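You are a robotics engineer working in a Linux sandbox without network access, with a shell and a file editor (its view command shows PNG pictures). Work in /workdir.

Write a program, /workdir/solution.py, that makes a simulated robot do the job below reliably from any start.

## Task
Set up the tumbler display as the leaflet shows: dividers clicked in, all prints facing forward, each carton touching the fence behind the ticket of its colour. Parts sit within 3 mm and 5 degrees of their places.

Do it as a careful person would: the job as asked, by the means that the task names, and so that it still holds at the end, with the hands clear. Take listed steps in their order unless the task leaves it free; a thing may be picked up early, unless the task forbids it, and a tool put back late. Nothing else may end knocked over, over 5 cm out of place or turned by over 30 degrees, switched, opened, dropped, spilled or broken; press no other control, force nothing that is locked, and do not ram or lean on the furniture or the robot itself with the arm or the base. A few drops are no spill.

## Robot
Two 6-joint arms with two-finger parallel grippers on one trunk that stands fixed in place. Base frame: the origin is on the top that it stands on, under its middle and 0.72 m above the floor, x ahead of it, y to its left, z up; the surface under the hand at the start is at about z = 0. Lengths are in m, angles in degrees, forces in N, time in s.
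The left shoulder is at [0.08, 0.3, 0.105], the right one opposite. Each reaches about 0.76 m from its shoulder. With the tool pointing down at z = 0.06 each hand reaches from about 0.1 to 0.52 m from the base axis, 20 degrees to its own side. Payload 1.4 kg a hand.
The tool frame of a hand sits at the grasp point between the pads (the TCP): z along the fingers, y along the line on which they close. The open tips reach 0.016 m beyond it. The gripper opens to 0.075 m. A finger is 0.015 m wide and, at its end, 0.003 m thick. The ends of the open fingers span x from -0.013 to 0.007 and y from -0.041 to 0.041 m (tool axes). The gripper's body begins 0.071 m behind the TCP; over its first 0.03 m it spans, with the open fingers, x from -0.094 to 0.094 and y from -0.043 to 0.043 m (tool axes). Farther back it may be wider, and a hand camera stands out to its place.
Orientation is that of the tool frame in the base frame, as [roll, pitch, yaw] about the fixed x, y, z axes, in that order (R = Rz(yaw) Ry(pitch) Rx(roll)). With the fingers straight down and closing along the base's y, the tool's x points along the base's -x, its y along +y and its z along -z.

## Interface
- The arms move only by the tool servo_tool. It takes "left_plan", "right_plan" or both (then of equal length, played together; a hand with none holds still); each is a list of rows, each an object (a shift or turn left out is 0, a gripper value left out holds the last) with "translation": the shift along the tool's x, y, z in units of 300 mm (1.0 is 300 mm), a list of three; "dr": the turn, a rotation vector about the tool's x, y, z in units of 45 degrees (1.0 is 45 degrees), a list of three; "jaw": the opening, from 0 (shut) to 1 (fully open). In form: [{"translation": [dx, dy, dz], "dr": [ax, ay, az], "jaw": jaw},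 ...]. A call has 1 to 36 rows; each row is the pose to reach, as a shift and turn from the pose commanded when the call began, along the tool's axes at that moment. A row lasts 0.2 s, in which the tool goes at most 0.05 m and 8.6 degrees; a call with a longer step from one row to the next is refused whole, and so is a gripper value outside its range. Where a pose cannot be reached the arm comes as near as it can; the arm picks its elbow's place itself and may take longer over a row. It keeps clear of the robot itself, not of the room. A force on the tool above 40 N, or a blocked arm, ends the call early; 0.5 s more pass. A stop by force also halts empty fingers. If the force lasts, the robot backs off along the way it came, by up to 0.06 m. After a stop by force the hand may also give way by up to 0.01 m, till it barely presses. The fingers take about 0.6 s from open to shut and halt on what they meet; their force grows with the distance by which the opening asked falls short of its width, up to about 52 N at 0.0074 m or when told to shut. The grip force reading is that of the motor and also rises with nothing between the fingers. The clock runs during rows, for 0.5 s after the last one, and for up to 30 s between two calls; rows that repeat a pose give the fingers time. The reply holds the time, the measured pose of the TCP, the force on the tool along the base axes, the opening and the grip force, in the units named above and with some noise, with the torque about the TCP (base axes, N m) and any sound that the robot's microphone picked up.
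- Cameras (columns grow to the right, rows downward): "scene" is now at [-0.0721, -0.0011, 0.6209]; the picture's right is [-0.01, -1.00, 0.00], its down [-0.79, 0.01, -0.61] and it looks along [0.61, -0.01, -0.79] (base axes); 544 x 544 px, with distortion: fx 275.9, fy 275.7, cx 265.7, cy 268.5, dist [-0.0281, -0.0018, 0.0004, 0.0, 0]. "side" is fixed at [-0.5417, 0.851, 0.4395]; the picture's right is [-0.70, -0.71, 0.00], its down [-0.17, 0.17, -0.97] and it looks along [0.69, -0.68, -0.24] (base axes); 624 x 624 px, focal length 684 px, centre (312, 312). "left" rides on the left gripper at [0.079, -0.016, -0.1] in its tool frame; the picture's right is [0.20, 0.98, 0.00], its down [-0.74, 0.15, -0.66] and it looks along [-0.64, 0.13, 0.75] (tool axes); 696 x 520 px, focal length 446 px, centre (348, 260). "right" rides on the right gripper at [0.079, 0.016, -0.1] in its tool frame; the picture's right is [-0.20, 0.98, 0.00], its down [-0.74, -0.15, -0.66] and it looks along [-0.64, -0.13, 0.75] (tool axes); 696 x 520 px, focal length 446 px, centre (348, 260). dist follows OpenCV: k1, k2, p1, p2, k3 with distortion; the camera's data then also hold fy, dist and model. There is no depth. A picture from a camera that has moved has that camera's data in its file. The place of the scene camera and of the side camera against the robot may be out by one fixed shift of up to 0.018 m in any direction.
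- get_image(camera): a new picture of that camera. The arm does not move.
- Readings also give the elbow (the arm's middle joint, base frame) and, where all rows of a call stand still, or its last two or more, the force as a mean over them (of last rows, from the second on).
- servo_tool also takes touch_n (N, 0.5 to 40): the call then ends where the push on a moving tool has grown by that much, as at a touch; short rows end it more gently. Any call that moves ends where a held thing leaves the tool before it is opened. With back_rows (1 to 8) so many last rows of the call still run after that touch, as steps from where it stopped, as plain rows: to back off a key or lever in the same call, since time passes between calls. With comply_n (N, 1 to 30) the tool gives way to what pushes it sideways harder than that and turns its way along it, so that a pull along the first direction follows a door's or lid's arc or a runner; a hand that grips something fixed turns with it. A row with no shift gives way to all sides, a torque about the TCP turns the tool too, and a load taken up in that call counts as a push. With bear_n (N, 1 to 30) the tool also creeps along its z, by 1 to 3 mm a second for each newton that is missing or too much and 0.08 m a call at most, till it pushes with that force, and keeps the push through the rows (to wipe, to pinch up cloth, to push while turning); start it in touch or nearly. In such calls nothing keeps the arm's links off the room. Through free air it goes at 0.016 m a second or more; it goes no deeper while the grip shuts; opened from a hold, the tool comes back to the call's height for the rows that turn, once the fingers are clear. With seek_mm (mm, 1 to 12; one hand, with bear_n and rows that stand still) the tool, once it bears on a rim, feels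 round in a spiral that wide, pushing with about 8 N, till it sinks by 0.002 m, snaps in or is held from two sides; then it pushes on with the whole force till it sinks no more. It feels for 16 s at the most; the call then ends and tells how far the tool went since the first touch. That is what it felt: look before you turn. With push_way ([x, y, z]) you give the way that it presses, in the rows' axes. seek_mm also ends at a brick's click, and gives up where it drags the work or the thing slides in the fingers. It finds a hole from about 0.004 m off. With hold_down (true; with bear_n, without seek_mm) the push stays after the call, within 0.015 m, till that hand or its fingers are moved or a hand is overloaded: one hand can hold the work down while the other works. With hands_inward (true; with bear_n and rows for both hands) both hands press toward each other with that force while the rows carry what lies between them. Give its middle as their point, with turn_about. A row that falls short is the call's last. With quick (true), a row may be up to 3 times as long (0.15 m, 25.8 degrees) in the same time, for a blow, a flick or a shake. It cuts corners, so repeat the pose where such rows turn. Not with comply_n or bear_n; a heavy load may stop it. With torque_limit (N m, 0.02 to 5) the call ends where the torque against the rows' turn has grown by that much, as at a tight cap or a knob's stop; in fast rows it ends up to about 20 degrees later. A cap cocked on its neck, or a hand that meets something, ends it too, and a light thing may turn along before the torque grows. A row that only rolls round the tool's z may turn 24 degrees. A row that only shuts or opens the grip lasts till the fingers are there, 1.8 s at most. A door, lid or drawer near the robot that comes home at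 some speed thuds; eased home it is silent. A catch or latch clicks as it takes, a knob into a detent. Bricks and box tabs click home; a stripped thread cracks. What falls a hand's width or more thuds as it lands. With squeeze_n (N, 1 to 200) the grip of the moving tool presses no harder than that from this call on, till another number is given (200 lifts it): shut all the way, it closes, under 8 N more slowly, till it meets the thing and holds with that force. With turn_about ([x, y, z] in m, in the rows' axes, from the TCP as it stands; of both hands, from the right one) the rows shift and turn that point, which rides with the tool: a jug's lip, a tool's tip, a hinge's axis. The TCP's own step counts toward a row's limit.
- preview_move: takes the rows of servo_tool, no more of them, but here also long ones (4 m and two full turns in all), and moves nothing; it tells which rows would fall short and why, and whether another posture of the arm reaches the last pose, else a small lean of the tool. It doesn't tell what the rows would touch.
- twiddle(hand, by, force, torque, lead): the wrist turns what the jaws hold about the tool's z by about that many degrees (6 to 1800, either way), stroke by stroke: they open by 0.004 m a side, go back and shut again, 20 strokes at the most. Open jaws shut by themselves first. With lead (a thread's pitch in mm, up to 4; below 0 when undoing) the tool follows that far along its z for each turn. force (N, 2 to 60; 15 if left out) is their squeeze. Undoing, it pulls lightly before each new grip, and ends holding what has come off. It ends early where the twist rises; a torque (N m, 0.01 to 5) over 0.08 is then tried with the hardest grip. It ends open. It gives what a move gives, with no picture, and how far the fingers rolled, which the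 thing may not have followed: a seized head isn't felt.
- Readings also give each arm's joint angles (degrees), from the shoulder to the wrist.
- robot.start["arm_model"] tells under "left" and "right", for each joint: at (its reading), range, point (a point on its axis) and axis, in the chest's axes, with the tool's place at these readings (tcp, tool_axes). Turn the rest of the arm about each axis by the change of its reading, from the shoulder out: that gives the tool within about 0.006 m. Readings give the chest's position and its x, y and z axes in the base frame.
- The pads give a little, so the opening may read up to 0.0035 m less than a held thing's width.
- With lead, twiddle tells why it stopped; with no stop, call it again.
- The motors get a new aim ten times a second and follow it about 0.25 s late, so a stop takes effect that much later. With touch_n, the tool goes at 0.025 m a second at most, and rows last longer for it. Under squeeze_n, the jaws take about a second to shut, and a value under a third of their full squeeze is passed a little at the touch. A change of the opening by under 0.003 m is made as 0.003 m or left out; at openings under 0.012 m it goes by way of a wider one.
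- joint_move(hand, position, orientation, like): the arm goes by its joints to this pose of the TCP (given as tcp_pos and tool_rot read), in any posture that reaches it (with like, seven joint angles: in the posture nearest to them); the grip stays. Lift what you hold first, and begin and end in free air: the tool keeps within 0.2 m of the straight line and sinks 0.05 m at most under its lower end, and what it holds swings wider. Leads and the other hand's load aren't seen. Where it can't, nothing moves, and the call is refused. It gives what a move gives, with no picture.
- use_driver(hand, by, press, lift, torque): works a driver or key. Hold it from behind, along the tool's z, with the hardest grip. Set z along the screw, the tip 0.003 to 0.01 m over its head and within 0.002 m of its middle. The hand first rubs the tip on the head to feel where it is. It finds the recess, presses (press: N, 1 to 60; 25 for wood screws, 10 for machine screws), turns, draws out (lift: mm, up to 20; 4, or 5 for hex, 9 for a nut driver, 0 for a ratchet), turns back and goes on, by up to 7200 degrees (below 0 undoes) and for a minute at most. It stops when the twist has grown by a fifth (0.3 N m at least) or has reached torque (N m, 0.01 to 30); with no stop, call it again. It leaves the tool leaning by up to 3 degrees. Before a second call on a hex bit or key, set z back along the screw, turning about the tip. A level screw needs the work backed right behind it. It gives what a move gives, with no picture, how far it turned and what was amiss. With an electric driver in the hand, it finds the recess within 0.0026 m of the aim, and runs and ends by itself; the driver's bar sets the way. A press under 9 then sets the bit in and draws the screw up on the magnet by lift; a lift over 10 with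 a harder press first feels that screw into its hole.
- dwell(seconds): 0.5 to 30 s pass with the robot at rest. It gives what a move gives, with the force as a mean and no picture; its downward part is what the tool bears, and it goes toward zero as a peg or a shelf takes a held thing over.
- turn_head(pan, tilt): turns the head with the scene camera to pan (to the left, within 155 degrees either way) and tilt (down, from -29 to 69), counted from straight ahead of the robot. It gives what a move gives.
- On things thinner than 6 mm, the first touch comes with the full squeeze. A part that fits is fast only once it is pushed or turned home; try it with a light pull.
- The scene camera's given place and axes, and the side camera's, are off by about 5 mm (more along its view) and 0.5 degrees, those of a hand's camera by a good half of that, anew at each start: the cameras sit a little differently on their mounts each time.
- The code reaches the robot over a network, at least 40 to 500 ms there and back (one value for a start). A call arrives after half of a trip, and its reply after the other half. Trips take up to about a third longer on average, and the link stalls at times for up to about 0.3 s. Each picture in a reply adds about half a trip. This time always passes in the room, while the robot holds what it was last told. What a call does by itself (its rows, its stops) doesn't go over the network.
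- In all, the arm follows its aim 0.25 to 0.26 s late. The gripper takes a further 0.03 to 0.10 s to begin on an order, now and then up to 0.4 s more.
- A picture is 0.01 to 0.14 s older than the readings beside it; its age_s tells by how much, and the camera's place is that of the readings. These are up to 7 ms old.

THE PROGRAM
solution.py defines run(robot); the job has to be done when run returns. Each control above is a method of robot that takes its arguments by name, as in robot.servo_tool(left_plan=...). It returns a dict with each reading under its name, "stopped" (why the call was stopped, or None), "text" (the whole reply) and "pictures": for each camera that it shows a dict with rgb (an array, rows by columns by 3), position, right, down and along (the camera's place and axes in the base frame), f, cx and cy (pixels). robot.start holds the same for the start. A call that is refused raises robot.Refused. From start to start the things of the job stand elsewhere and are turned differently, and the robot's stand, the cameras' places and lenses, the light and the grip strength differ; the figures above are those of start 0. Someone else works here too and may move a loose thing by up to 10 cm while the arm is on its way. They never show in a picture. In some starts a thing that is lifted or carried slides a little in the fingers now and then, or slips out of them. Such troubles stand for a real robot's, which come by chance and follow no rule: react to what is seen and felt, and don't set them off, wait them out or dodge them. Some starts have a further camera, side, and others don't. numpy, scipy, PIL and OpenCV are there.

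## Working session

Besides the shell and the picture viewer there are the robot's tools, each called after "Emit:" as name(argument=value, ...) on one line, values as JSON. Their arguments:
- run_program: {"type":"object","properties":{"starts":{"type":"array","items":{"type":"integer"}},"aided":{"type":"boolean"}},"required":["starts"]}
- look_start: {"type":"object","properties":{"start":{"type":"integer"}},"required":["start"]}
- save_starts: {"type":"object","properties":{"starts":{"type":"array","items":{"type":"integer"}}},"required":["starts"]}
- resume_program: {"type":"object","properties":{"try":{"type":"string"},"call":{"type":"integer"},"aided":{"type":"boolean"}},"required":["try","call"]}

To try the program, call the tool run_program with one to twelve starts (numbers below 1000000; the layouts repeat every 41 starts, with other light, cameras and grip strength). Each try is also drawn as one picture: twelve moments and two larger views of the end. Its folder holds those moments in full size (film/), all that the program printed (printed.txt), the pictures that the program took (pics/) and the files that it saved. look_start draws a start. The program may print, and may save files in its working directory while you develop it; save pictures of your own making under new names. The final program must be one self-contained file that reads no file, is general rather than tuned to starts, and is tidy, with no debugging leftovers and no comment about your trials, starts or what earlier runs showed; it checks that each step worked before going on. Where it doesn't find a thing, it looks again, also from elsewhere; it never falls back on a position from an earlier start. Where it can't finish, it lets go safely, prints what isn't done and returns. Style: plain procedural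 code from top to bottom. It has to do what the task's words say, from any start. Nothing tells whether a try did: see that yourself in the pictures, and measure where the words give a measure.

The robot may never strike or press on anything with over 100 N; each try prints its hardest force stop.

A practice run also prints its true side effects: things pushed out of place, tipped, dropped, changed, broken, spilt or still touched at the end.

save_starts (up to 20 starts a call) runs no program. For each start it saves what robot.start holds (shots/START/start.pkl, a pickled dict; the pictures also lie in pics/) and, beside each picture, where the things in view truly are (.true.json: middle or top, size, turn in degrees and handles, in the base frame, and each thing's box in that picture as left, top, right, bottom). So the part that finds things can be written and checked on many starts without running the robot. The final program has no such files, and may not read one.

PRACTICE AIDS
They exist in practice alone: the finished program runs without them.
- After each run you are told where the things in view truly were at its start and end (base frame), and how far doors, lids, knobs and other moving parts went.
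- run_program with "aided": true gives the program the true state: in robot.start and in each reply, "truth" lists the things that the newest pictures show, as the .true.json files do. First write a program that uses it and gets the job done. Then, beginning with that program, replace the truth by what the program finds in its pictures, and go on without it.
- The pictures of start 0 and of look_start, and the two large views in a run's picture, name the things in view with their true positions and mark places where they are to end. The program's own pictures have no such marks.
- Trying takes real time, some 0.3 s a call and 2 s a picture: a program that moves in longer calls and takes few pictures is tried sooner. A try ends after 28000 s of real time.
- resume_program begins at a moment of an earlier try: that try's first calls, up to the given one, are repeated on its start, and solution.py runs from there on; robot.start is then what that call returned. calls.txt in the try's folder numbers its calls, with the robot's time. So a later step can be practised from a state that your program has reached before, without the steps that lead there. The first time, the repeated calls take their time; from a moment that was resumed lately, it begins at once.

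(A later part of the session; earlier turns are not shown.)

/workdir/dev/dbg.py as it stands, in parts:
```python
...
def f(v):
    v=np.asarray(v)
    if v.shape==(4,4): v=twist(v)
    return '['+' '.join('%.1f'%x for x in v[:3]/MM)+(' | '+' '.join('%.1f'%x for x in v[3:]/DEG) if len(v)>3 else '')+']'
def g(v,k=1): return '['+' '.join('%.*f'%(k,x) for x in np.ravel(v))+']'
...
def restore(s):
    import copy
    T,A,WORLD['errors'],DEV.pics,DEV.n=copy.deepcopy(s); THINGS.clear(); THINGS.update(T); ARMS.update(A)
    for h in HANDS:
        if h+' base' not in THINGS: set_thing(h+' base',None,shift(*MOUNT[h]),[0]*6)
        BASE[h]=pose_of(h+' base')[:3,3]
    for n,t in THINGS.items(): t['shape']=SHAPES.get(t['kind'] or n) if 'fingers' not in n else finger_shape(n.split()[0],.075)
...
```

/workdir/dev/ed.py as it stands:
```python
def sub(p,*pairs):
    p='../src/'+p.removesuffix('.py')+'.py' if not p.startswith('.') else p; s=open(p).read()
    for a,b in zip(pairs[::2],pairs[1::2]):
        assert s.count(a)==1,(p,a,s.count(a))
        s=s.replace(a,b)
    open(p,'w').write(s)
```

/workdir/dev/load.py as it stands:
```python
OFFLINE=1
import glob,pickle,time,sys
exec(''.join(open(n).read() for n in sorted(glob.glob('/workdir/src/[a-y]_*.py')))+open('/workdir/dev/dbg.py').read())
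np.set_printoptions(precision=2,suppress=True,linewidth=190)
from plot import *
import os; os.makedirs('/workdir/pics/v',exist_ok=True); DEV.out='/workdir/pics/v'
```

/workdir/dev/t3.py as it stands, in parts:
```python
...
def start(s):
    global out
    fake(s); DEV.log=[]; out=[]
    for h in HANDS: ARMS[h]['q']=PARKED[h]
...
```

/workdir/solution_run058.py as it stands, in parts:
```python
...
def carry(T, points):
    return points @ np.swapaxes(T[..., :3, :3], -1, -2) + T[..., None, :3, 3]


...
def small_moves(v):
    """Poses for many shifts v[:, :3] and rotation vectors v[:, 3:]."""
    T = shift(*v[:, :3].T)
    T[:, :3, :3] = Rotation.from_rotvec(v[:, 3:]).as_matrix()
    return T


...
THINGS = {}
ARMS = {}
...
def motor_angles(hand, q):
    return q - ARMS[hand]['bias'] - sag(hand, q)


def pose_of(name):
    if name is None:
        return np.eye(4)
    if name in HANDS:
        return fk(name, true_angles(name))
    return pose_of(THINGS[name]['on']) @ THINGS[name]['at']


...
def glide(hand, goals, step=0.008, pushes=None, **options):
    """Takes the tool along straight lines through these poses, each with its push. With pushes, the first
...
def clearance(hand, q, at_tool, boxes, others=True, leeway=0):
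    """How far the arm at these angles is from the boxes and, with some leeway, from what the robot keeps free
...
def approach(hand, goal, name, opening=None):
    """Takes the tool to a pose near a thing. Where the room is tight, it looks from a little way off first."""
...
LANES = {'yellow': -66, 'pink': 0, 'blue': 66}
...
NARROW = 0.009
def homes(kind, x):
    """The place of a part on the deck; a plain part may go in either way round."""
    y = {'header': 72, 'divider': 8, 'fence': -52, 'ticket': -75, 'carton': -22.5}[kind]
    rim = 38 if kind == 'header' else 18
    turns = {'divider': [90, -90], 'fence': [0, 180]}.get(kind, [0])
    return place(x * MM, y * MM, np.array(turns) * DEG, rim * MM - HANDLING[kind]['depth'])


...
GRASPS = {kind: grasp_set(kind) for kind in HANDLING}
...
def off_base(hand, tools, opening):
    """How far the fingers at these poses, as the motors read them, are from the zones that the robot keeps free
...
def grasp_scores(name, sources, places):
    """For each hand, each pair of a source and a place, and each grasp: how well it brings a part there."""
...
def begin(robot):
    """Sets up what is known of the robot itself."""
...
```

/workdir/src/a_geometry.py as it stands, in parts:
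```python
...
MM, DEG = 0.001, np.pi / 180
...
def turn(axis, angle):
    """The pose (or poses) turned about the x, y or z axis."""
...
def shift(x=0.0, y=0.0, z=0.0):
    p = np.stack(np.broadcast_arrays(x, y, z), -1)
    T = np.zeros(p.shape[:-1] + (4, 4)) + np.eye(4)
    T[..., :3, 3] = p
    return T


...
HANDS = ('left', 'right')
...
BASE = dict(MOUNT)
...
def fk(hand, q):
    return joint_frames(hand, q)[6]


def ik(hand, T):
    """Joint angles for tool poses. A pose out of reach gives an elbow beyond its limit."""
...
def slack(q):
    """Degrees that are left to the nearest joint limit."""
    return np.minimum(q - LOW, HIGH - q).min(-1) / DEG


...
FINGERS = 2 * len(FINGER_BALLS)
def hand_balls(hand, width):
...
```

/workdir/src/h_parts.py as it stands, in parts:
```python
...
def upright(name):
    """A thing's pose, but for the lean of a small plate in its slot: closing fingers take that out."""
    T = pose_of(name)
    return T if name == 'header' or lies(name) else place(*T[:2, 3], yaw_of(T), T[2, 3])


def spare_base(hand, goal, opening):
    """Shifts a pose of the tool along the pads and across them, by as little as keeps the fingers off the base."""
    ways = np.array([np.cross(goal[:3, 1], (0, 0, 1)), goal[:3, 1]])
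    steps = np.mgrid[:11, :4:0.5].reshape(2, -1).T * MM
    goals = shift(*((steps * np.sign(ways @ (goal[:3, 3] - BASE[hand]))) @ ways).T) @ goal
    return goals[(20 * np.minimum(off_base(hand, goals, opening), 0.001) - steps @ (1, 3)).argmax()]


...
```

```bash
cd /workdir/dev; cat > an91.py <<'E'
from load import *
class R: start=pickle.load(open('/workdir/shots/6/start.pkl','rb'))
begin(R)
for run,k in (('056_start2999',4),('056_start3009',3)):
    restore(pickle.load(open(f'/workdir/runs/{run}/trouble{k}.pkl','rb'))[-1][1])
    print(run, 'BASE', f(BASE['right']), f(BASE['left']), 'rack', f(pose_of('ticket rack')), 'deck', f(pose_of('deck')))
    for n in ('ticket 1','ticket 2','ticket 3'):
        THINGS[n].pop('tried',None)
        x=LANES.get(THINGS[n].get('colour'),66)
        sc=grasp_scores(n,pose_of(n)[None],pose_of('deck')@homes('ticket',x))
        print(n,THINGS[n].get('colour'),f(pose_of(n)),(sc>-9).sum())
        for i in np.argsort(-sc.ravel())[:5]:
            hh,_,c=np.unravel_index(i,sc.shape); h=HANDS[hh]
            if sc[hh,0,c]<-9: break
            G=upright(n)@GRASPS['ticket'][0][c]; away=GRASPS['ticket'][2][c]
            Ts=np.array([G@shift(*away[:3,3]*k) for k in (1,.7,.4,0)]+[shift(z=z)@G for z in (.015,.035)])
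            print('   %.2f'%sc[hh,0,c],h,f(GRASPS['ticket'][0][c]),'off',g(off_base(h,Ts,NARROW)/MM),'pos',f(Ts[0][:3,3]),f(G[:3,3]),'own',g(clearance(h,ik(h,Ts),hand_balls(h,NARROW),[])/MM,0))
E
python3 an91.py; sed -n 1,199p ../src/a_geometry.py | grep -n "hand_balls" -A22 | head -70
```

```text
056_start2999 BASE [67.6 -295.1 103.6] [73.9 303.7 104.7] rack [122.9 -380.6 -0.0 | 0.0 0.0 89.7] deck [285.2 -283.8 -0.1 | 0.0 -0.0 110.6]
ticket 1 pink [122.7 -442.7 5.0 | 0.2 -0.2 -90.3] 15
   0.48 right [0.0 0.0 35.4 | -0.0 -165.0 -0.0] off [46.8 44.4 42.2 39.2 39.3 39.8] pos [122.7 -451.8 74.2] [122.7 -442.7 40.4] own [29 27 25 22 23 25]
   0.44 right [0.0 0.0 36.2 | -0.0 -172.5 -0.0] off [44.9 43.4 41.9 40.1 40.5 41.3] pos [122.7 -447.3 75.9] [122.7 -442.7 41.2] own [25 22 20 17 19 23]
   0.43 right [6.0 0.0 35.4 | -0.0 -165.0 -0.0] off [51.7 49.3 47.0 43.9 44.1 44.5] pos [122.7 -457.8 74.2] [122.7 -448.7 40.4] own [31 30 28 25 26 28]
   0.42 right [-6.0 0.0 35.4 | -0.0 -165.0 -0.0] off [42.1 39.7 37.5 34.6 34.8 35.3] pos [122.7 -445.8 74.2] [122.8 -436.7 40.4] own [26 24 22 19 20 23]
   0.42 right [0.0 0.0 37.0 | 0.0 180.0 0.0] off [42.9 41.4 40.3 37.9 40.6 42.9] pos [122.7 -442.7 77.0] [122.7 -442.7 42.0] own [19 17 14 11 14 19]
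ticket 2 yellow [122.6 -380.5 4.6 | -0.2 0.5 -90.3] 9
   0.50 right [0.0 0.0 36.2 | -0.0 -172.5 -0.0] off [8.0 6.4 5.0 2.4 4.6 7.1] pos [122.6 -385.0 75.5] [122.6 -380.5 40.8] own [7 4 2 -2 2 7]
   0.48 right [0.0 0.0 35.4 | -0.0 -165.0 -0.0] off [8.3 6.6 5.2 2.6 4.3 6.6] pos [122.5 -389.5 73.9] [122.6 -380.5 40.1] own [8 5 2 -1 2 6]
   0.45 right [-6.0 0.0 36.2 | -0.0 -172.5 -0.0] off [6.8 5.2 3.8 1.1 3.6 6.3] pos [122.6 -379.0 75.5] [122.6 -374.5 40.8] own [7 4 1 -2 2 7]
   0.44 right [6.0 0.0 36.2 | -0.0 -172.5 -0.0] off [9.8 8.2 6.7 4.3 6.2 8.5] pos [122.5 -391.0 75.5] [122.6 -386.5 40.8] own [8 5 2 -1 2 7]
   0.43 right [6.0 0.0 35.4 | -0.0 -165.0 -0.0] off [10.3 8.7 7.1 4.6 5.9 7.8] pos [122.5 -395.5 73.9] [122.6 -386.5 40.1] own [9 6 3 0 3 7]
ticket 3 blue [123.1 -318.5 5.0 | -0.1 0.1 -90.3] 0
056_start3009 BASE [57.2 -300.4 102.0] [52.2 292.3 108.3] rack [122.2 -384.0 0.0 | 0.0 0.0 89.5] deck [275.0 -89.3 0.1 | -0.0 -0.0 -55.7]
ticket 1 pink [121.7 -446.6 5.2 | 0.3 -0.1 -90.4] 19
   0.94 right [0.0 0.0 37.0 | 0.0 180.0 0.0] off [37.7 36.4 35.5 34.0 35.6 37.7] pos [121.7 -446.6 77.2] [121.7 -446.6 42.2] own [26 24 21 18 21 26]
   0.88 right [-6.0 0.0 37.0 | 0.0 180.0 0.0] off [33.4 32.1 31.2 29.6 31.2 33.4] pos [121.7 -440.6 77.2] [121.7 -440.6 42.2] own [24 22 19 16 19 24]
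   0.87 right [6.0 0.0 37.0 | 0.0 180.0 0.0] off [42.1 40.8 40.0 38.5 40.0 42.1] pos [121.6 -452.6 77.2] [121.6 -452.6 42.2] own [28 26 23 20 24 28]
   0.84 right [6.0 0.0 36.2 | 0.0 172.5 0.0] off [39.7 38.4 37.3 35.1 38.9 43.2] pos [121.7 -448.0 76.2] [121.6 -452.6 41.5] own [22 19 17 14 18 24]
   0.84 right [0.0 0.0 36.2 | 0.0 172.5 0.0] off [35.3 34.0 33.0 30.7 34.6 38.7] pos [121.7 -442.0 76.2] [121.7 -446.6 41.5] own [20 18 15 11 16 22]
ticket 2 yellow [121.9 -383.9 4.5 | -0.3 0.5 -90.3] 8
   0.67 right [0.0 0.0 36.2 | -0.0 -172.5 -0.0] off [9.7 8.0 6.2 3.7 6.1 9.5] pos [121.9 -388.4 75.4] [121.9 -383.9 40.7] own [16 13 11 8 11 16]
   0.64 right [6.0 0.0 36.2 | -0.0 -172.5 -0.0] off [10.6 8.8 7.1 4.7 6.8 10.0] pos [121.8 -394.4 75.4] [121.9 -389.9 40.7] own [16 14 11 8 11 16]
   0.58 right [-6.0 0.0 36.2 | -0.0 -172.5 -0.0] off [9.3 7.7 5.9 3.2 5.9 9.4] pos [121.9 -382.4 75.4] [121.9 -377.9 40.7] own [16 13 11 8 11 15]
   0.51 right [0.0 0.0 35.4 | -0.0 -165.0 -0.0] off [10.3 8.4 6.7 4.1 6.4 10.1] pos [121.8 -392.9 73.7] [121.9 -383.9 39.9] own [16 13 10 7 10 15]
   0.50 right [6.0 0.0 35.4 | -0.0 -165.0 -0.0] off [11.4 9.4 7.7 5.3 7.0 10.4] pos [121.8 -398.9 73.7] [121.9 -389.9 39.9] own [17 14 11 8 11 15]
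ticket 3 blue [122.6 -321.8 4.9 | -0.3 0.4 -90.5] 1
   -0.14 right [24.0 0.0 35.0 | -0.0 -150.0 -0.0] off [4.0 2.9 -0.3 -4.1 -3.8 -3.4] pos [122.1 -375.8 39.9] [122.3 -345.8 39.9] own [7 5 4 -3 -3 -3]
167:def hand_balls(hand, width):
168-    s = SIDE[hand]
169-    balls = [(x, k * (y + width / 2 / MM), z, r) for x, y, z, r in FINGER_BALLS for k in (-1, 1)]
170-    balls += [(x, y, -81, 21) for x in (-11, -44, -77) for y in (-28, 0, 28)]
171-    balls += [(-85, y, -80, 12) for y in (-35, -12, 12, 35)] + [(-44, 0, z, 32) for z in (-115, -145, -175, -195)]
172-    balls += [(88, 18 * s, -113, 21), (58, 14 * s, -117, 12), (34, 10 * s, -119, 12), (8, 6 * s, -120, 12)]
173-    return np.array(balls) * MM
174-
175-
176-def arm_balls(hand, q, at_tool):
177-    """Centres and radii of the balls of a whole arm, with the given ones at its tool."""
178-    frames = joint_frames(hand, q)
179-    parts = [(frames[k], np.array(b) * MM) for k, b in LINK_BALLS.items()] + [(frames[6], at_tool)]
180-    return np.concatenate([carry(T, b[:, :3]) for T, b in parts], -2), np.concatenate([b[:, 3] for _, b in parts])
181-
182-
183-def box(T, size, at=(0, 0, 0)):
184-    """A box of a size in mm that stands on the point `at` (mm) of the frame T."""
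185-    half = np.array(size) * MM / 2
186-    return inv(T @ shift(*np.array(at) * MM) @ shift(z=half[2])), half
187-
188-
189-def gap(centres, radii, boxes):
```

```bash
cd /workdir; ls runs/058_start3040 runs/058_start3040/film; ls runs/058_start3040/pics | tail -40; cat dev/pv.py
```

```text
runs/058_start3040:
calls.txt
film
film.png
pics
printed.txt
solution.py

runs/058_start3040/film:
00_0s.png
01_710s.png
02_1095s.png
03_1324s.png
04_1578s.png
05_1678s.png
06_1708s.png
07_2024s.png
08_2106s.png
09_2140s.png
10_2155s.png
11_2156s.png
939_left.json
939_left.png
940_right.json
940_right.png
956_left.json
956_left.png
957_right.json
957_right.png
963_right.json
963_right.png
964_scene.json
964_scene.png
965_scene.json
965_scene.png
967_right.json
967_right.png
970_right.json
970_right.png
975_scene.json
975_scene.png
976_scene.json
976_scene.png
977_scene.json
977_scene.png
979_right.json
979_right.png
982_right.json
982_right.png
984_right.json
984_right.png
988_right.json
988_right.png
993_scene.json
993_scene.png
994_scene.json
994_scene.png
995_scene.json
995_scene.png
998_right.json
998_right.png
import sys,cv2,numpy as np,glob
# usage: pv.py RUN cols n[:x0,y0,x1,y1] ...  (pictures of an unaided run)
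R,c=sys.argv[1],int(sys.argv[2]); ims=[]
for a in sys.argv[3:]:
    p=a.split(':'); n=glob.glob(f'/workdir/runs/{R}/pics/{int(p[0]):03d}_*.png')[0]; i=cv2.imread(n)
    if len(p)>1: x0,y0,x1,y1=map(int,p[1].split(',')); i=i[y0:y1,x0:x1]
    s=min(520/i.shape[0],696/i.shape[1]); i=cv2.resize(i,None,fx=s,fy=s,interpolation=cv2.INTER_CUBIC)
    o=np.zeros((520,696,3),'u1'); o[:i.shape[0],:i.shape[1]]=i[:520,:696]
    cv2.putText(o,n.split('/')[-1][:-4],(5,510),0,1.2,(0,255,255),2); ims.append(o)
while len(ims)%c: ims.append(ims[0]*0)
im=np.vstack([np.hstack(ims[i:i+c]) for i in range(0,len(ims),c)])
if im.shape[1]>1600: im=cv2.resize(im,None,fx=1600/im.shape[1],fy=1600/im.shape[1],interpolation=cv2.INTER_AREA)
cv2.imwrite('/workdir/pics/a.png',im)
```

```bash
cd /workdir; ls runs/058_start3040/pics | grep png | sort -n | tail -32 | tr '\n' ' '; cat runs/058_start3040/calls.txt | sed -n 1520,1550p | tr '\n' ';'
```

```text
1551_right.png 1554_right.png 1557_right.png 1560_right.png 1563_right.png 1566_right.png 1568_right.png 1574_right.png 1575_scene.png 1578_right.png 1580_right.png 1582_right.png 1587_scene.png 1588_scene.png 1591_right.png 1596_scene.png 1597_scene.png 1599_right.png 1601_right.png 1603_right.png 1608_scene.png 1609_scene.png 1612_right.png 1617_scene.png 1618_scene.png 1620_right.png 1625_scene.png 1626_scene.png 1627_scene.png 1628_scene.png 1629_scene.png 1630_scene.png 1520 2051.6 s servo_tool;1521 2051.8 s get_image;1522 2053.3 s servo_tool;1523 2053.4 s get_image;1524 2054.8 s servo_tool;1525 2056.5 s servo_tool;1526 2061.5 s servo_tool;1527 2066.8 s servo_tool;1528 2068.4 s servo_tool;1529 2068.6 s get_image;1530 2069.1 s get_image;1531 2071.2 s servo_tool;1532 2076.9 s servo_tool;1533 2077.1 s get_image;1534 2079.5 s servo_tool;1535 2079.7 s get_image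;1536 2081.1 s servo_tool;1537 2081.3 s get_image;1538 2082.6 s servo_tool;1539 2084.0 s servo_tool;1540 2085.5 s servo_tool;1541 2090.3 s servo_tool;1542 2090.4 s get_image;1543 2090.8 s get_image;1544 2092.6 s servo_tool;1545 2097.2 s servo_tool;1546 2097.3 s get_image;1547 2099.0 s servo_tool;1548 2099.9 s servo_tool;1549 2100.9 s servo_tool;1550 2105.8 s servo_tool;
```

```bash
cd /workdir; python3 dev/pv.py 058_start3040 3 1578 1580 1582 1599 1601 1603; for n in 1578 1580 1582 1591 1599 1601 1603 1612 1620; do python3 -c "
import json;d=json.load(open('runs/058_start3040/pics/${n}_right.json'));print($n,{k:d[k] for k in d if k in ('position','along','right','down')})"; done
```

```text
1578 {'position': [0.1391, -0.359, 0.1913], 'right': [0.9675, -0.2132, -0.1361], 'down': [-0.1789, -0.9571, 0.2278], 'along': [-0.1788, -0.196, -0.9642]}
1580 {'position': [0.14, -0.3551, 0.1639], 'right': [0.9662, -0.2112, -0.1476], 'down': [-0.1742, -0.9575, 0.2299], 'along': [-0.1898, -0.1964, -0.962]}
1582 {'position': [0.1428, -0.3511, 0.1642], 'right': [0.9639, -0.2169, -0.1545], 'down': [-0.18, -0.9582, 0.2224], 'along': [-0.1963, -0.1866, -0.9627]}
1591 {'position': [0.1466, -0.3903, 0.191], 'right': [0.9661, -0.1971, -0.1669], 'down': [-0.1747, -0.9746, 0.14], 'along': [-0.1903, -0.1062, -0.976]}
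1599 {'position': [0.1462, -0.3741, 0.1921], 'right': [0.9655, -0.2157, -0.1461], 'down': [-0.1804, -0.9582, 0.2221], 'along': [-0.1879, -0.1881, -0.964]}
1601 {'position': [0.1409, -0.355, 0.1618], 'right': [0.9655, -0.2137, -0.1487], 'down': [-0.1782, -0.9588, 0.221], 'along': [-0.1899, -0.1869, -0.9638]}
1603 {'position': [0.1436, -0.3505, 0.1624], 'right': [0.9641, -0.2196, -0.1497], 'down': [-0.1835, -0.9574, 0.2229], 'along': [-0.1923, -0.1874, -0.9633]}
1612 {'position': [0.157, -0.3937, 0.1972], 'right': [0.9668, -0.1976, -0.1622], 'down': [-0.1748, -0.974, 0.144], 'along': [-0.1865, -0.1109, -0.9762]}
1620 {'position': [0.1596, -0.3781, 0.1884], 'right': [0.9657, -0.2147, -0.1462], 'down': [-0.1791, -0.9581, 0.2235], 'along': [-0.1881, -0.1896, -0.9637]}
```

View /workdir/pics/a.png

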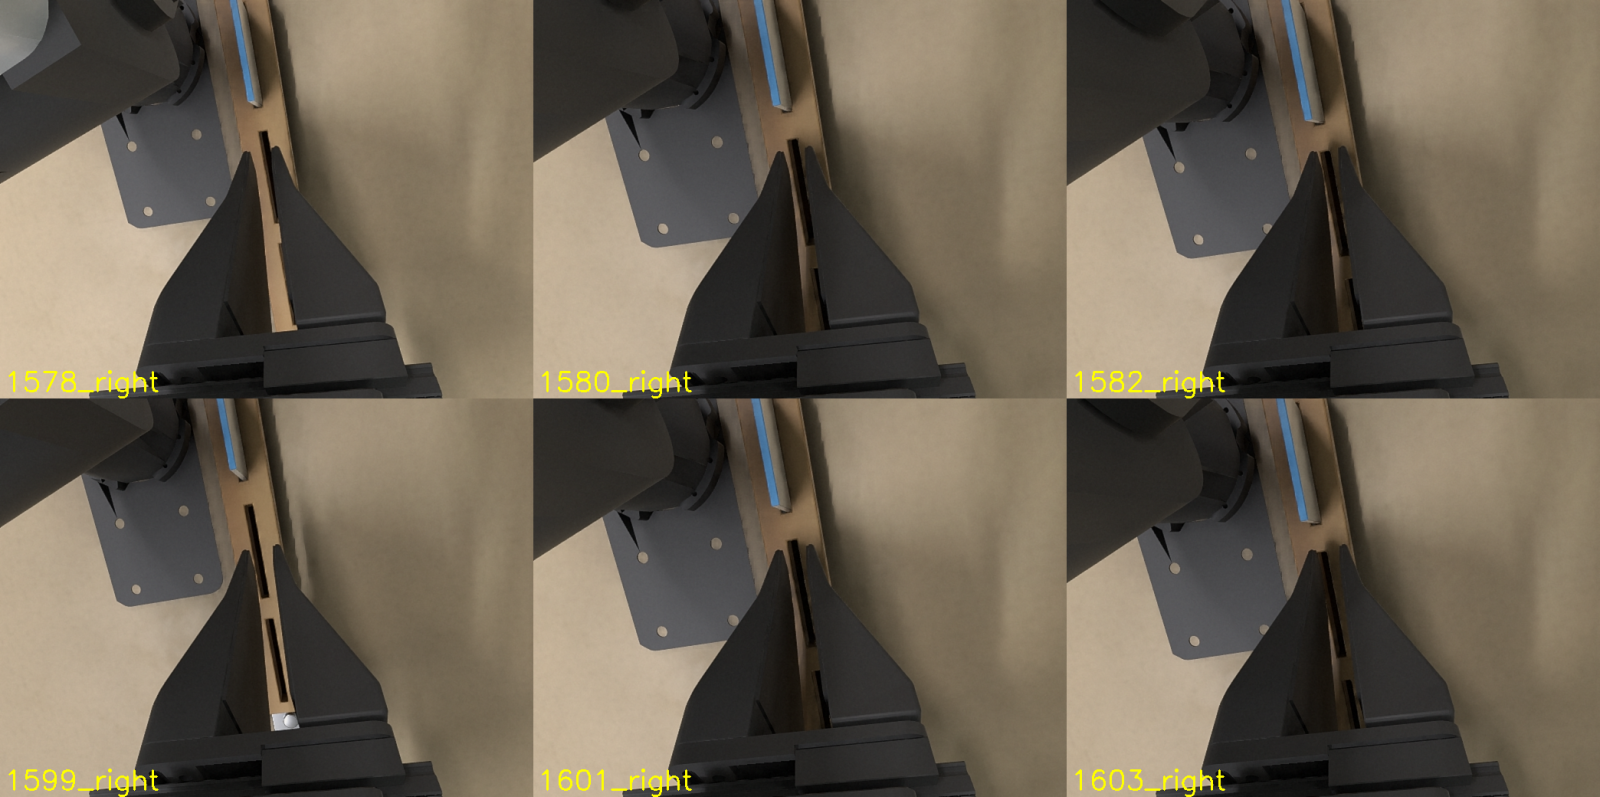

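```bash
cd /workdir/dev; grep -n "FINGER_BALLS\|^FINGERS\|^MOUNT\|^BASE" -A2 ../src/a_geometry.py | head -30; grep -n "SIZE = " -A3 ../src/b_shapes.py; cat > an92.py <<'E'
from load import *
class R: start=pickle.load(open('/workdir/shots/6/start.pkl','rb'))
begin(R)
for run,k in (('056_start2999',4),('056_start3009',3)):
    restore(pickle.load(open(f'/workdir/runs/{run}/trouble{k}.pkl','rb'))[-1][1])
    h='right'; n='ticket 3'
    print(run, g(ARMS[h]['bias']/DEG))
    for x in (18,21,24,27,30):
        row=[]
        for a in (0,10,15,20,25,30,35,40,50):
            G=upright(n)@shift(x*MM,0,.035)@turn(1,np.pi+a*DEG)
            q=ik(h,G)
            row.append('%5.1f/%3.0f/%2.0f'%(off_base(h,G,NARROW)/MM,clearance(h,q,hand_balls(h,NARROW)[FINGERS:],[])/MM,slack(q-ARMS[h]['bias'])))
        print(x,' '.join(row))
    G=upright(n)@shift(24*MM,0,.035)@turn(1,np.pi+30*DEG)
    print(f(G),f(fk(h,motor_angles(h,ik(h,G)))),f(BASE[h]))
E
python3 an92.py; cat exp9.py an90.py
```

```text
87:MOUNT = {'left': np.array([0.06, 0.3, 0.105]), 'right': np.array([0.06, -0.3, 0.105])}
88:BASE = dict(MOUNT)
89-SHOULDER, UPPER, FORE, WRIST, BEND = 0.02, 0.264, 0.25224, 0.0745, 0.24005
90-TOOL = np.array([0.044, 0.0, 0.1657])
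--
161:FINGER_BALLS = [(1, 0, 11, 5), (1, 1, 0, 6), (-8, 1, 0, 5), (0, 2, -15, 8), (-16, 2, -15, 8), (-27, 1, -16, 5),
162-                (-3, 6, -32, 11), (-27, 6, -32, 11), (-40, 2, -31, 6),
163-                (-6, 11, -52, 14), (-30, 11, -52, 14), (-48, 11, -55, 14)]
164:FINGERS = 2 * len(FINGER_BALLS)
165-
166-
--
169:    balls = [(x, k * (y + width / 2 / MM), z, r) for x, y, z, r in FINGER_BALLS for k in (-1, 1)]
170-    balls += [(x, y, -81, 21) for x in (-11, -44, -77) for y in (-28, 0, 28)]
171-    balls += [(-85, y, -80, 12) for y in (-35, -12, 12, 35)] + [(-44, 0, z, 32) for z in (-115, -145, -175, -195)]
4:SIZE = {'deck': (250, 172, 18), 'header': (210, 4, 190), 'divider': (108, 4, 56), 'fence': (210, 3, 36),
5-        'ticket': (48, 3, 38), 'carton': (56, 56, 125)}
6-RIDGE = ((224, 12, 38), (0, 72, 0))
7-# Slots in the deck: middle, length along x and y, and height of the rim.
056_start2999 [-1.1 -0.4 -1.0 -0.1 -0.9 -3.6]
18 -12.7/-33/18  -6.4/-22/18  -6.3/-17/18  -7.9/-12/18  -8.0/ -6/17  -7.9/ -6/17  -7.9/ -7/16 -10.5/ -8/15  -9.9/ -9/13
21 -10.4/-31/18  -4.0/-20/18  -6.1/-14/18  -7.5/ -9/18  -7.5/ -5/17  -7.4/ -6/17  -7.3/ -7/16  -9.1/ -8/15  -8.3/ -8/13
24  -8.1/-28/19  -3.6/-17/19  -5.8/-11/19  -7.0/ -6/18  -6.9/ -5/17  -6.7/ -6/17  -6.6/ -7/16  -7.6/ -7/15  -7.1/ -8/12
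27  -5.7/-26/19  -3.3/-14/19  -5.3/ -9/19  -6.3/ -3/18  -6.1/ -5/18  -5.9/ -6/17  -5.7/ -6/16  -5.9/ -7/15  -7.0/ -7/12
30  -3.3/-23/20  -2.9/-12/19  -4.7/ -6/19  -5.4/ -3/18  -5.1/ -5/18  -4.9/ -5/17  -4.7/ -6/16  -5.6/ -6/15  -6.8/ -6/12
[122.9 -342.5 40.0 | -110.7 -110.2 -29.7] [123.4 -339.6 39.5 | -111.9 -106.8 -27.6] [67.6 -295.1 103.6]
056_start3009 [-0.8 -0.4 -1.5 -1.6 -0.9 0.1]
18 -15.2/-30/17  -9.4/-20/17  -6.5/-15/17  -6.3/-10/16  -6.6/ -5/16  -6.8/  0/15  -6.9/  1/14  -7.0/ -1/14  -7.0/ -3/11
21 -13.2/-27/17  -7.2/-17/17  -4.5/-12/17  -4.9/ -7/16  -5.2/ -2/16  -5.5/  3/15  -5.7/  1/14  -5.8/ -0/13  -5.8/ -2/11
24 -11.1/-25/17  -4.9/-15/17  -3.0/-10/17  -3.4/ -4/17  -3.8/  1/16  -4.1/  3/15  -4.3/  1/14  -4.5/  0/13  -4.5/ -1/11
27  -8.9/-23/18  -2.6/-12/18  -1.5/ -7/17  -2.4/ -2/17  -2.7/  4/16  -2.6/  3/15  -2.9/  2/14  -3.0/  1/13  -3.1/ -1/11
30  -6.7/-20/18  -0.2/-10/18  -1.2/ -4/18  -2.0/  1/17  -2.2/  5/16  -1.9/  3/15  -1.6/  2/14  -1.7/  1/13  -1.6/  0/10
[122.3 -345.8 39.9 | -110.9 -110.0 -29.7] [116.8 -336.0 43.0 | -107.9 -108.7 -29.6] [57.2 -300.4 102.0]

def run2(robot):
    begin(robot)
    hand='right'
    def P(x,y,z,lean,roll=0,yaw=0): return shift(0.06+x*MM,-0.3+y*MM,z*MM)@turn(2,yaw*DEG)@turn(1,roll*DEG)@turn(0,lean*DEG)@turn(2,-np.pi/2)@turn(1,np.pi)
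    drive(hand, way_up(hand), 0.025, 7)
    q0=true_angles(hand); q1=PARKED[hand].copy(); q1[0]=-60*DEG
    q2=ik(hand,P(75,-140,110,15)); q3=ik(hand,P(72,-90,60,32)); print(g(q3/DEG))
    drive(hand,np.vstack([np.linspace(q0,PARKED[hand],30),np.linspace(PARKED[hand],q1,30),np.linspace(q1,q2,30),np.linspace(q2,q3,30)]),0.025,7)
    out=[]
    grip(hand,0.009)
    A=fk(hand,ARMS[hand]['aim']); print(f(A),f(fk(hand,ARMS[hand]['q'])))
    while len(out)<900:
        p=RANDOM.uniform((54,-85,36,15,-10,-12),(68,-36,56,52,10,12)); G=P(*p); q=ik(hand,G)
        if off_base(hand,fk(hand,q+sag(hand,q)),0.009)<-0.003 or slack(q)<0.5: continue
        v=twist(inv(A)@G)
        r=robot.preview_move(right_plan=[{'translation':list(v[:3]/0.3),'dr':list(v[3:]/(45*DEG))}])
        out.append((p,G,r['text']))
    pickle.dump((A,out),open('prev.pkl','wb'))
from load import *
import collections
class R: start=pickle.load(open('/workdir/shots/6/start.pkl','rb'))
begin(R); hand='right'
A,out=pickle.load(open('/workdir/runs/059_start0/prev.pkl','rb'))
print(collections.Counter(re.sub(r'[\d.]+','',t)[:110] for _,_,t in out))
P=np.array([o[0] for o in out]); G=np.array([o[1] for o in out]); B=np.array(['short by' in o[2] for o in out]); q=ik(hand,G)
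ob=off_base(hand,fk(hand,q+sag(hand,q)),0.009)/MM
F=joint_frames(hand,q); b=hand_balls(hand,0.009)
c1=carry(inv(F[1])@G,b[:,:3])/MM; c0=carry(inv(F[0])@G,b[:,:3])/MM
own=clearance(hand,q,b[FINGERS:],[],False)/MM
def pl(x,y,t,m=slice(None)):
    x,y,Bm=x[m],y[m],B[m]
    return panel([(x[Bm],y[Bm]-y.mean(),(0,0,255),2),(x[~Bm],y[~Bm]-y.mean(),(0,160,0),2)],440,330,t+' mean %.1f'%y.mean())
m=ob>2
grid([pl(ob,own,'own vs offbase'),pl(P[:,3],own,'own vs lean',m),pl(P[:,3],P[:,5],'yaw vs lean',m),pl(P[:,4],P[:,5],'yaw vs roll',m),pl(c1[:,-4,0],c1[:,-4,1],'cam y vs x',m),pl(P[:,1],P[:,3],'lean vs y',m)],3)
```

```bash
cd /workdir; cp -r src src_bak17; cd dev; cat ed.py; python3 - <<'E'
from ed import sub
sub('e_motion', '''def clearance(hand, q, at_tool, boxes, others=True, leeway=0):''', '''def from_base(hand, points):
    """How far points are from the zones that the robot keeps free round an arm's base and over its foot plate."""
    x, y, z = np.moveaxis(points - BASE[hand], -1, 0)
    beside, above = np.hypot(x + 0.006, np.abs(y) - 0.071) - 0.048, z + 0.044
    plate = np.where(above > 0, np.hypot(np.maximum(beside, 0), above), beside)
    return np.minimum(norm([x, y, np.maximum(z, 0)], axis=0) - 0.061, plate)


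def clearance(hand, q, at_tool, boxes, others=True, leeway=0):''',
'''    foot = tool - BASE[hand]
    foot[..., 2] = np.maximum(foot[..., 2], 0)
''', '',
'''    least = np.minimum(least, (np.minimum(norm(foot, axis=-1) - 0.07, norm(upper, axis=-1) - 0.055) - size).min(-1))
''', '''    least = np.minimum(least, (np.minimum(from_base(hand, tool) - 0.009, norm(upper, axis=-1) - 0.055) - size).min(-1))
''')
sub('g_grasps', '''    """How far the fingers at these poses, as the motors read them, are from the zones that the robot keeps free
    round the arm's base and over the ends of its foot plate."""
    balls = hand_balls(hand, opening)[:FINGERS]
    x, y, z = np.moveaxis(carry(fk(hand, motor_angles(hand, ik(hand, tools))), balls[:, :3]) - BASE[hand], -1, 0)
    beside, above = np.hypot(x + 0.006, np.abs(y) - 0.071) - 0.048, z + 0.044
    plate = np.where(above > 0, np.hypot(np.maximum(beside, 0), above), beside)
    return (np.minimum(np.hypot(x, y) - 0.061, plate) - balls[:, 3]).min(-1)
''', '''    """How far the fingers at these poses, as the motors read them, are from the zones at the arm's base."""
    balls = hand_balls(hand, opening)[:FINGERS]
    return (from_base(hand, carry(fk(hand, motor_angles(hand, ik(hand, tools))), balls[:, :3])) - balls[:, 3]).min(-1)
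''', '''+ 0.005 + 0.004 * (np.abs''', '''+ 0.008 + 0.008 * (np.abs''', 'leeway=0.008), room', 'leeway=0.012), room')
sub('h_parts', '''    """Shifts a pose of the tool along the pads and across them, by as little as keeps the fingers off the base."""
    ways = np.array([np.cross(goal[:3, 1], (0, 0, 1)), goal[:3, 1]])
    steps = np.mgrid[:11, :4:0.5].reshape(2, -1).T * MM
    goals = shift(*((steps * np.sign(ways @ (goal[:3, 3] - BASE[hand]))) @ ways).T) @ goal
    return goals[(20 * np.minimum(off_base(hand, goals, opening), 0.001) - steps @ (1, 3)).argmax()]
''', '''    """Shifts a pose of the tool along the pads and across them and leans it about the fingertips, all away from
    the arm's base and by as little as keeps the fingers off it."""
    ways = np.array([np.cross(goal[:3, 1], (0, 0, 1)), goal[:3, 1]])
    ways *= np.sign(ways @ (goal[:3, 3] - BASE[hand]))[:, None]
    steps, tips = np.mgrid[:7, :2:0.5, :11].reshape(3, -1).T, shift(*(goal @ shift(z=0.016))[:3, 3])
    moves = np.c_[steps[:, :2] @ ways * MM, steps[:, 2:] * np.cross((0, 0, 1), ways[1]) * DEG]
    goals = tips @ small_moves(moves) @ inv(tips) @ goal
    best = (20 * np.minimum(off_base(hand, goals, opening) / MM, 0) - steps @ (2, 3, 1)).argmax()
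    if best: DEV.say('    spare', steps[best], g(off_base(hand, goals[[0, best]], opening) / MM))  #D
    return goals[best]
''', '''    approach(hand, upright(name) @ grasp @ away, name, opening)
''', '''    approach(hand, spare_base(hand, upright(name) @ grasp @ away, opening), name, opening)
''', '''    if glide(hand, [shift(z=lift) @ start @ held]):
''', '''    if glide(hand, [spare_base(hand, shift(z=lift) @ start @ held, ARMS[hand]['width'])]):
''')
E
cat >> an91.py <<'E'
            print('       ',[g(off_base(h,spare_base(h,T,NARROW),NARROW)/MM) for T in Ts])
E
python3 an91.py | grep -v "^   0.[3-9].*off \[[2-9][0-9]" | cut -c1-200 | head -120
```

```text
def sub(p,*pairs):
    p='../src/'+p.removesuffix('.py')+'.py' if not p.startswith('.') else p; s=open(p).read()
    for a,b in zip(pairs[::2],pairs[1::2]):
        assert s.count(a)==1,(p,a,s.count(a))
        s=s.replace(a,b)
    open(p,'w').write(s)
056_start2999 BASE [67.6 -295.1 103.6] [73.9 303.7 104.7] rack [122.9 -380.6 -0.0 | 0.0 0.0 89.7] deck [285.2 -283.8 -0.1 | 0.0 -0.0 110.6]
ticket 1 pink [122.7 -442.7 5.0 | 0.2 -0.2 -90.3] 15
        ['[46.8]', '[44.4]', '[42.2]', '[39.2]', '[39.3]', '[39.8]']
        ['[44.9]', '[43.4]', '[41.9]', '[40.1]', '[40.5]', '[41.3]']
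        ['[51.7]', '[49.3]', '[47.0]', '[43.9]', '[44.1]', '[44.5]']
        ['[42.1]', '[39.7]', '[37.5]', '[34.6]', '[34.8]', '[35.3]']
        ['[42.9]', '[41.4]', '[40.3]', '[37.9]', '[40.6]', '[42.9]']
ticket 2 yellow [122.6 -380.5 4.6 | -0.2 0.5 -90.3] 9
   0.50 right [0.0 0.0 36.2 | -0.0 -172.5 -0.0] off [8.0 6.4 5.0 2.4 4.6 7.1] pos [122.6 -385.0 75.5] [122.6 -380.5 40.8] own [-2 -4 -5 -8 -6 -3]
        ['[8.0]', '[6.4]', '[5.0]', '[2.4]', '[4.6]', '[7.1]']
   0.48 right [0.0 0.0 35.4 | -0.0 -165.0 -0.0] off [8.3 6.6 5.2 2.6 4.3 6.6] pos [122.5 -389.5 73.9] [122.6 -380.5 40.1] own [-2 -3 -5 -8 -6 -3]
        ['[8.3]', '[6.6]', '[5.2]', '[2.6]', '[4.3]', '[6.6]']
   0.45 right [-6.0 0.0 36.2 | -0.0 -172.5 -0.0] off [6.8 5.2 3.8 1.1 3.6 6.3] pos [122.6 -379.0 75.5] [122.6 -374.5 40.8] own [-3 -5 -7 -9 -7 -4]
        ['[6.8]', '[5.2]', '[3.8]', '[1.1]', '[3.6]', '[6.3]']
   0.44 right [6.0 0.0 36.2 | -0.0 -172.5 -0.0] off [9.8 8.2 6.7 4.3 6.2 8.5] pos [122.5 -391.0 75.5] [122.6 -386.5 40.8] own [-0 -2 -4 -6 -4 -1]
        ['[9.8]', '[8.2]', '[6.7]', '[4.3]', '[6.2]', '[8.5]']
   0.43 right [6.0 0.0 35.4 | -0.0 -165.0 -0.0] off [10.3 8.7 7.1 4.6 5.9 7.8] pos [122.5 -395.5 73.9] [122.6 -386.5 40.1] own [1 -1 -3 -5 -4 -2]
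        ['[10.3]', '[8.7]', '[7.1]', '[4.6]', '[5.9]', '[7.8]']
ticket 3 blue [123.1 -318.5 5.0 | -0.1 0.1 -90.3] 0
056_start3009 BASE [57.2 -300.4 102.0] [52.2 292.3 108.3] rack [122.2 -384.0 0.0 | 0.0 0.0 89.5] deck [275.0 -89.3 0.1 | -0.0 -0.0 -55.7]
ticket 1 pink [121.7 -446.6 5.2 | 0.3 -0.1 -90.4] 19
        ['[37.7]', '[36.4]', '[35.5]', '[34.0]', '[35.6]', '[37.7]']
        ['[33.4]', '[32.1]', '[31.2]', '[29.6]', '[31.2]', '[33.4]']
        ['[42.1]', '[40.8]', '[40.0]', '[38.5]', '[40.0]', '[42.1]']
        ['[39.7]', '[38.4]', '[37.3]', '[35.1]', '[38.9]', '[43.2]']
        ['[35.3]', '[34.0]', '[33.0]', '[30.7]', '[34.6]', '[38.7]']
ticket 2 yellow [121.9 -383.9 4.5 | -0.3 0.5 -90.3] 8
   0.71 right [0.0 0.0 36.2 | -0.0 -172.5 -0.0] off [9.7 8.0 6.2 3.7 6.1 9.5] pos [121.9 -388.4 75.4] [121.9 -383.9 40.7] own [7 5 3 1 3 6]
        ['[9.7]', '[8.0]', '[6.2]', '[3.7]', '[6.1]', '[9.5]']
   0.69 right [6.0 0.0 36.2 | -0.0 -172.5 -0.0] off [10.6 8.8 7.1 4.7 6.8 10.0] pos [121.8 -394.4 75.4] [121.9 -389.9 40.7] own [8 6 5 2 4 7]
        ['[10.6]', '[8.8]', '[7.1]', '[4.7]', '[6.8]', '[10.0]']
   0.58 right [-6.0 0.0 36.2 | -0.0 -172.5 -0.0] off [9.3 7.7 5.9 3.2 5.9 9.4] pos [121.9 -382.4 75.4] [121.9 -377.9 40.7] own [6 4 3 -0 2 6]
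        ['[9.3]', '[7.7]', '[5.9]', '[3.2]', '[5.9]', '[9.4]']
   0.51 right [0.0 0.0 35.4 | -0.0 -165.0 -0.0] off [10.3 8.4 6.7 4.1 6.4 10.1] pos [121.8 -392.9 73.7] [121.9 -383.9 39.9] own [7 5 4 0 3 6]
        ['[10.3]', '[8.4]', '[6.7]', '[4.1]', '[6.4]', '[10.1]']
   0.50 right [6.0 0.0 35.4 | -0.0 -165.0 -0.0] off [11.4 9.4 7.7 5.3 7.0 10.4] pos [121.8 -398.9 73.7] [121.9 -389.9 39.9] own [9 7 5 2 4 7]
        ['[11.4]', '[9.4]', '[7.7]', '[5.3]', '[7.0]', '[10.4]']
ticket 3 blue [122.6 -321.8 4.9 | -0.3 0.4 -90.5] 1
   -0.14 right [24.0 0.0 35.0 | -0.0 -150.0 -0.0] off [4.0 2.9 -0.3 -4.1 -3.8 -3.4] pos [122.1 -375.8 39.9] [122.3 -345.8 39.9] own [-2 -4 -5 -6 -3 -3]
    spare [0. 0. 1.] [-0.3 0.1]
    spare [6.  1.5 1. ] [-4.1 -0.0]
    spare [5.  1.5 0. ] [-3.8 0.0]
    spare [5. 1. 0.] [-3.4 0.0]
        ['[4.0]', '[2.9]', '[0.1]', '[-0.0]', '[0.0]', '[0.0]']
```

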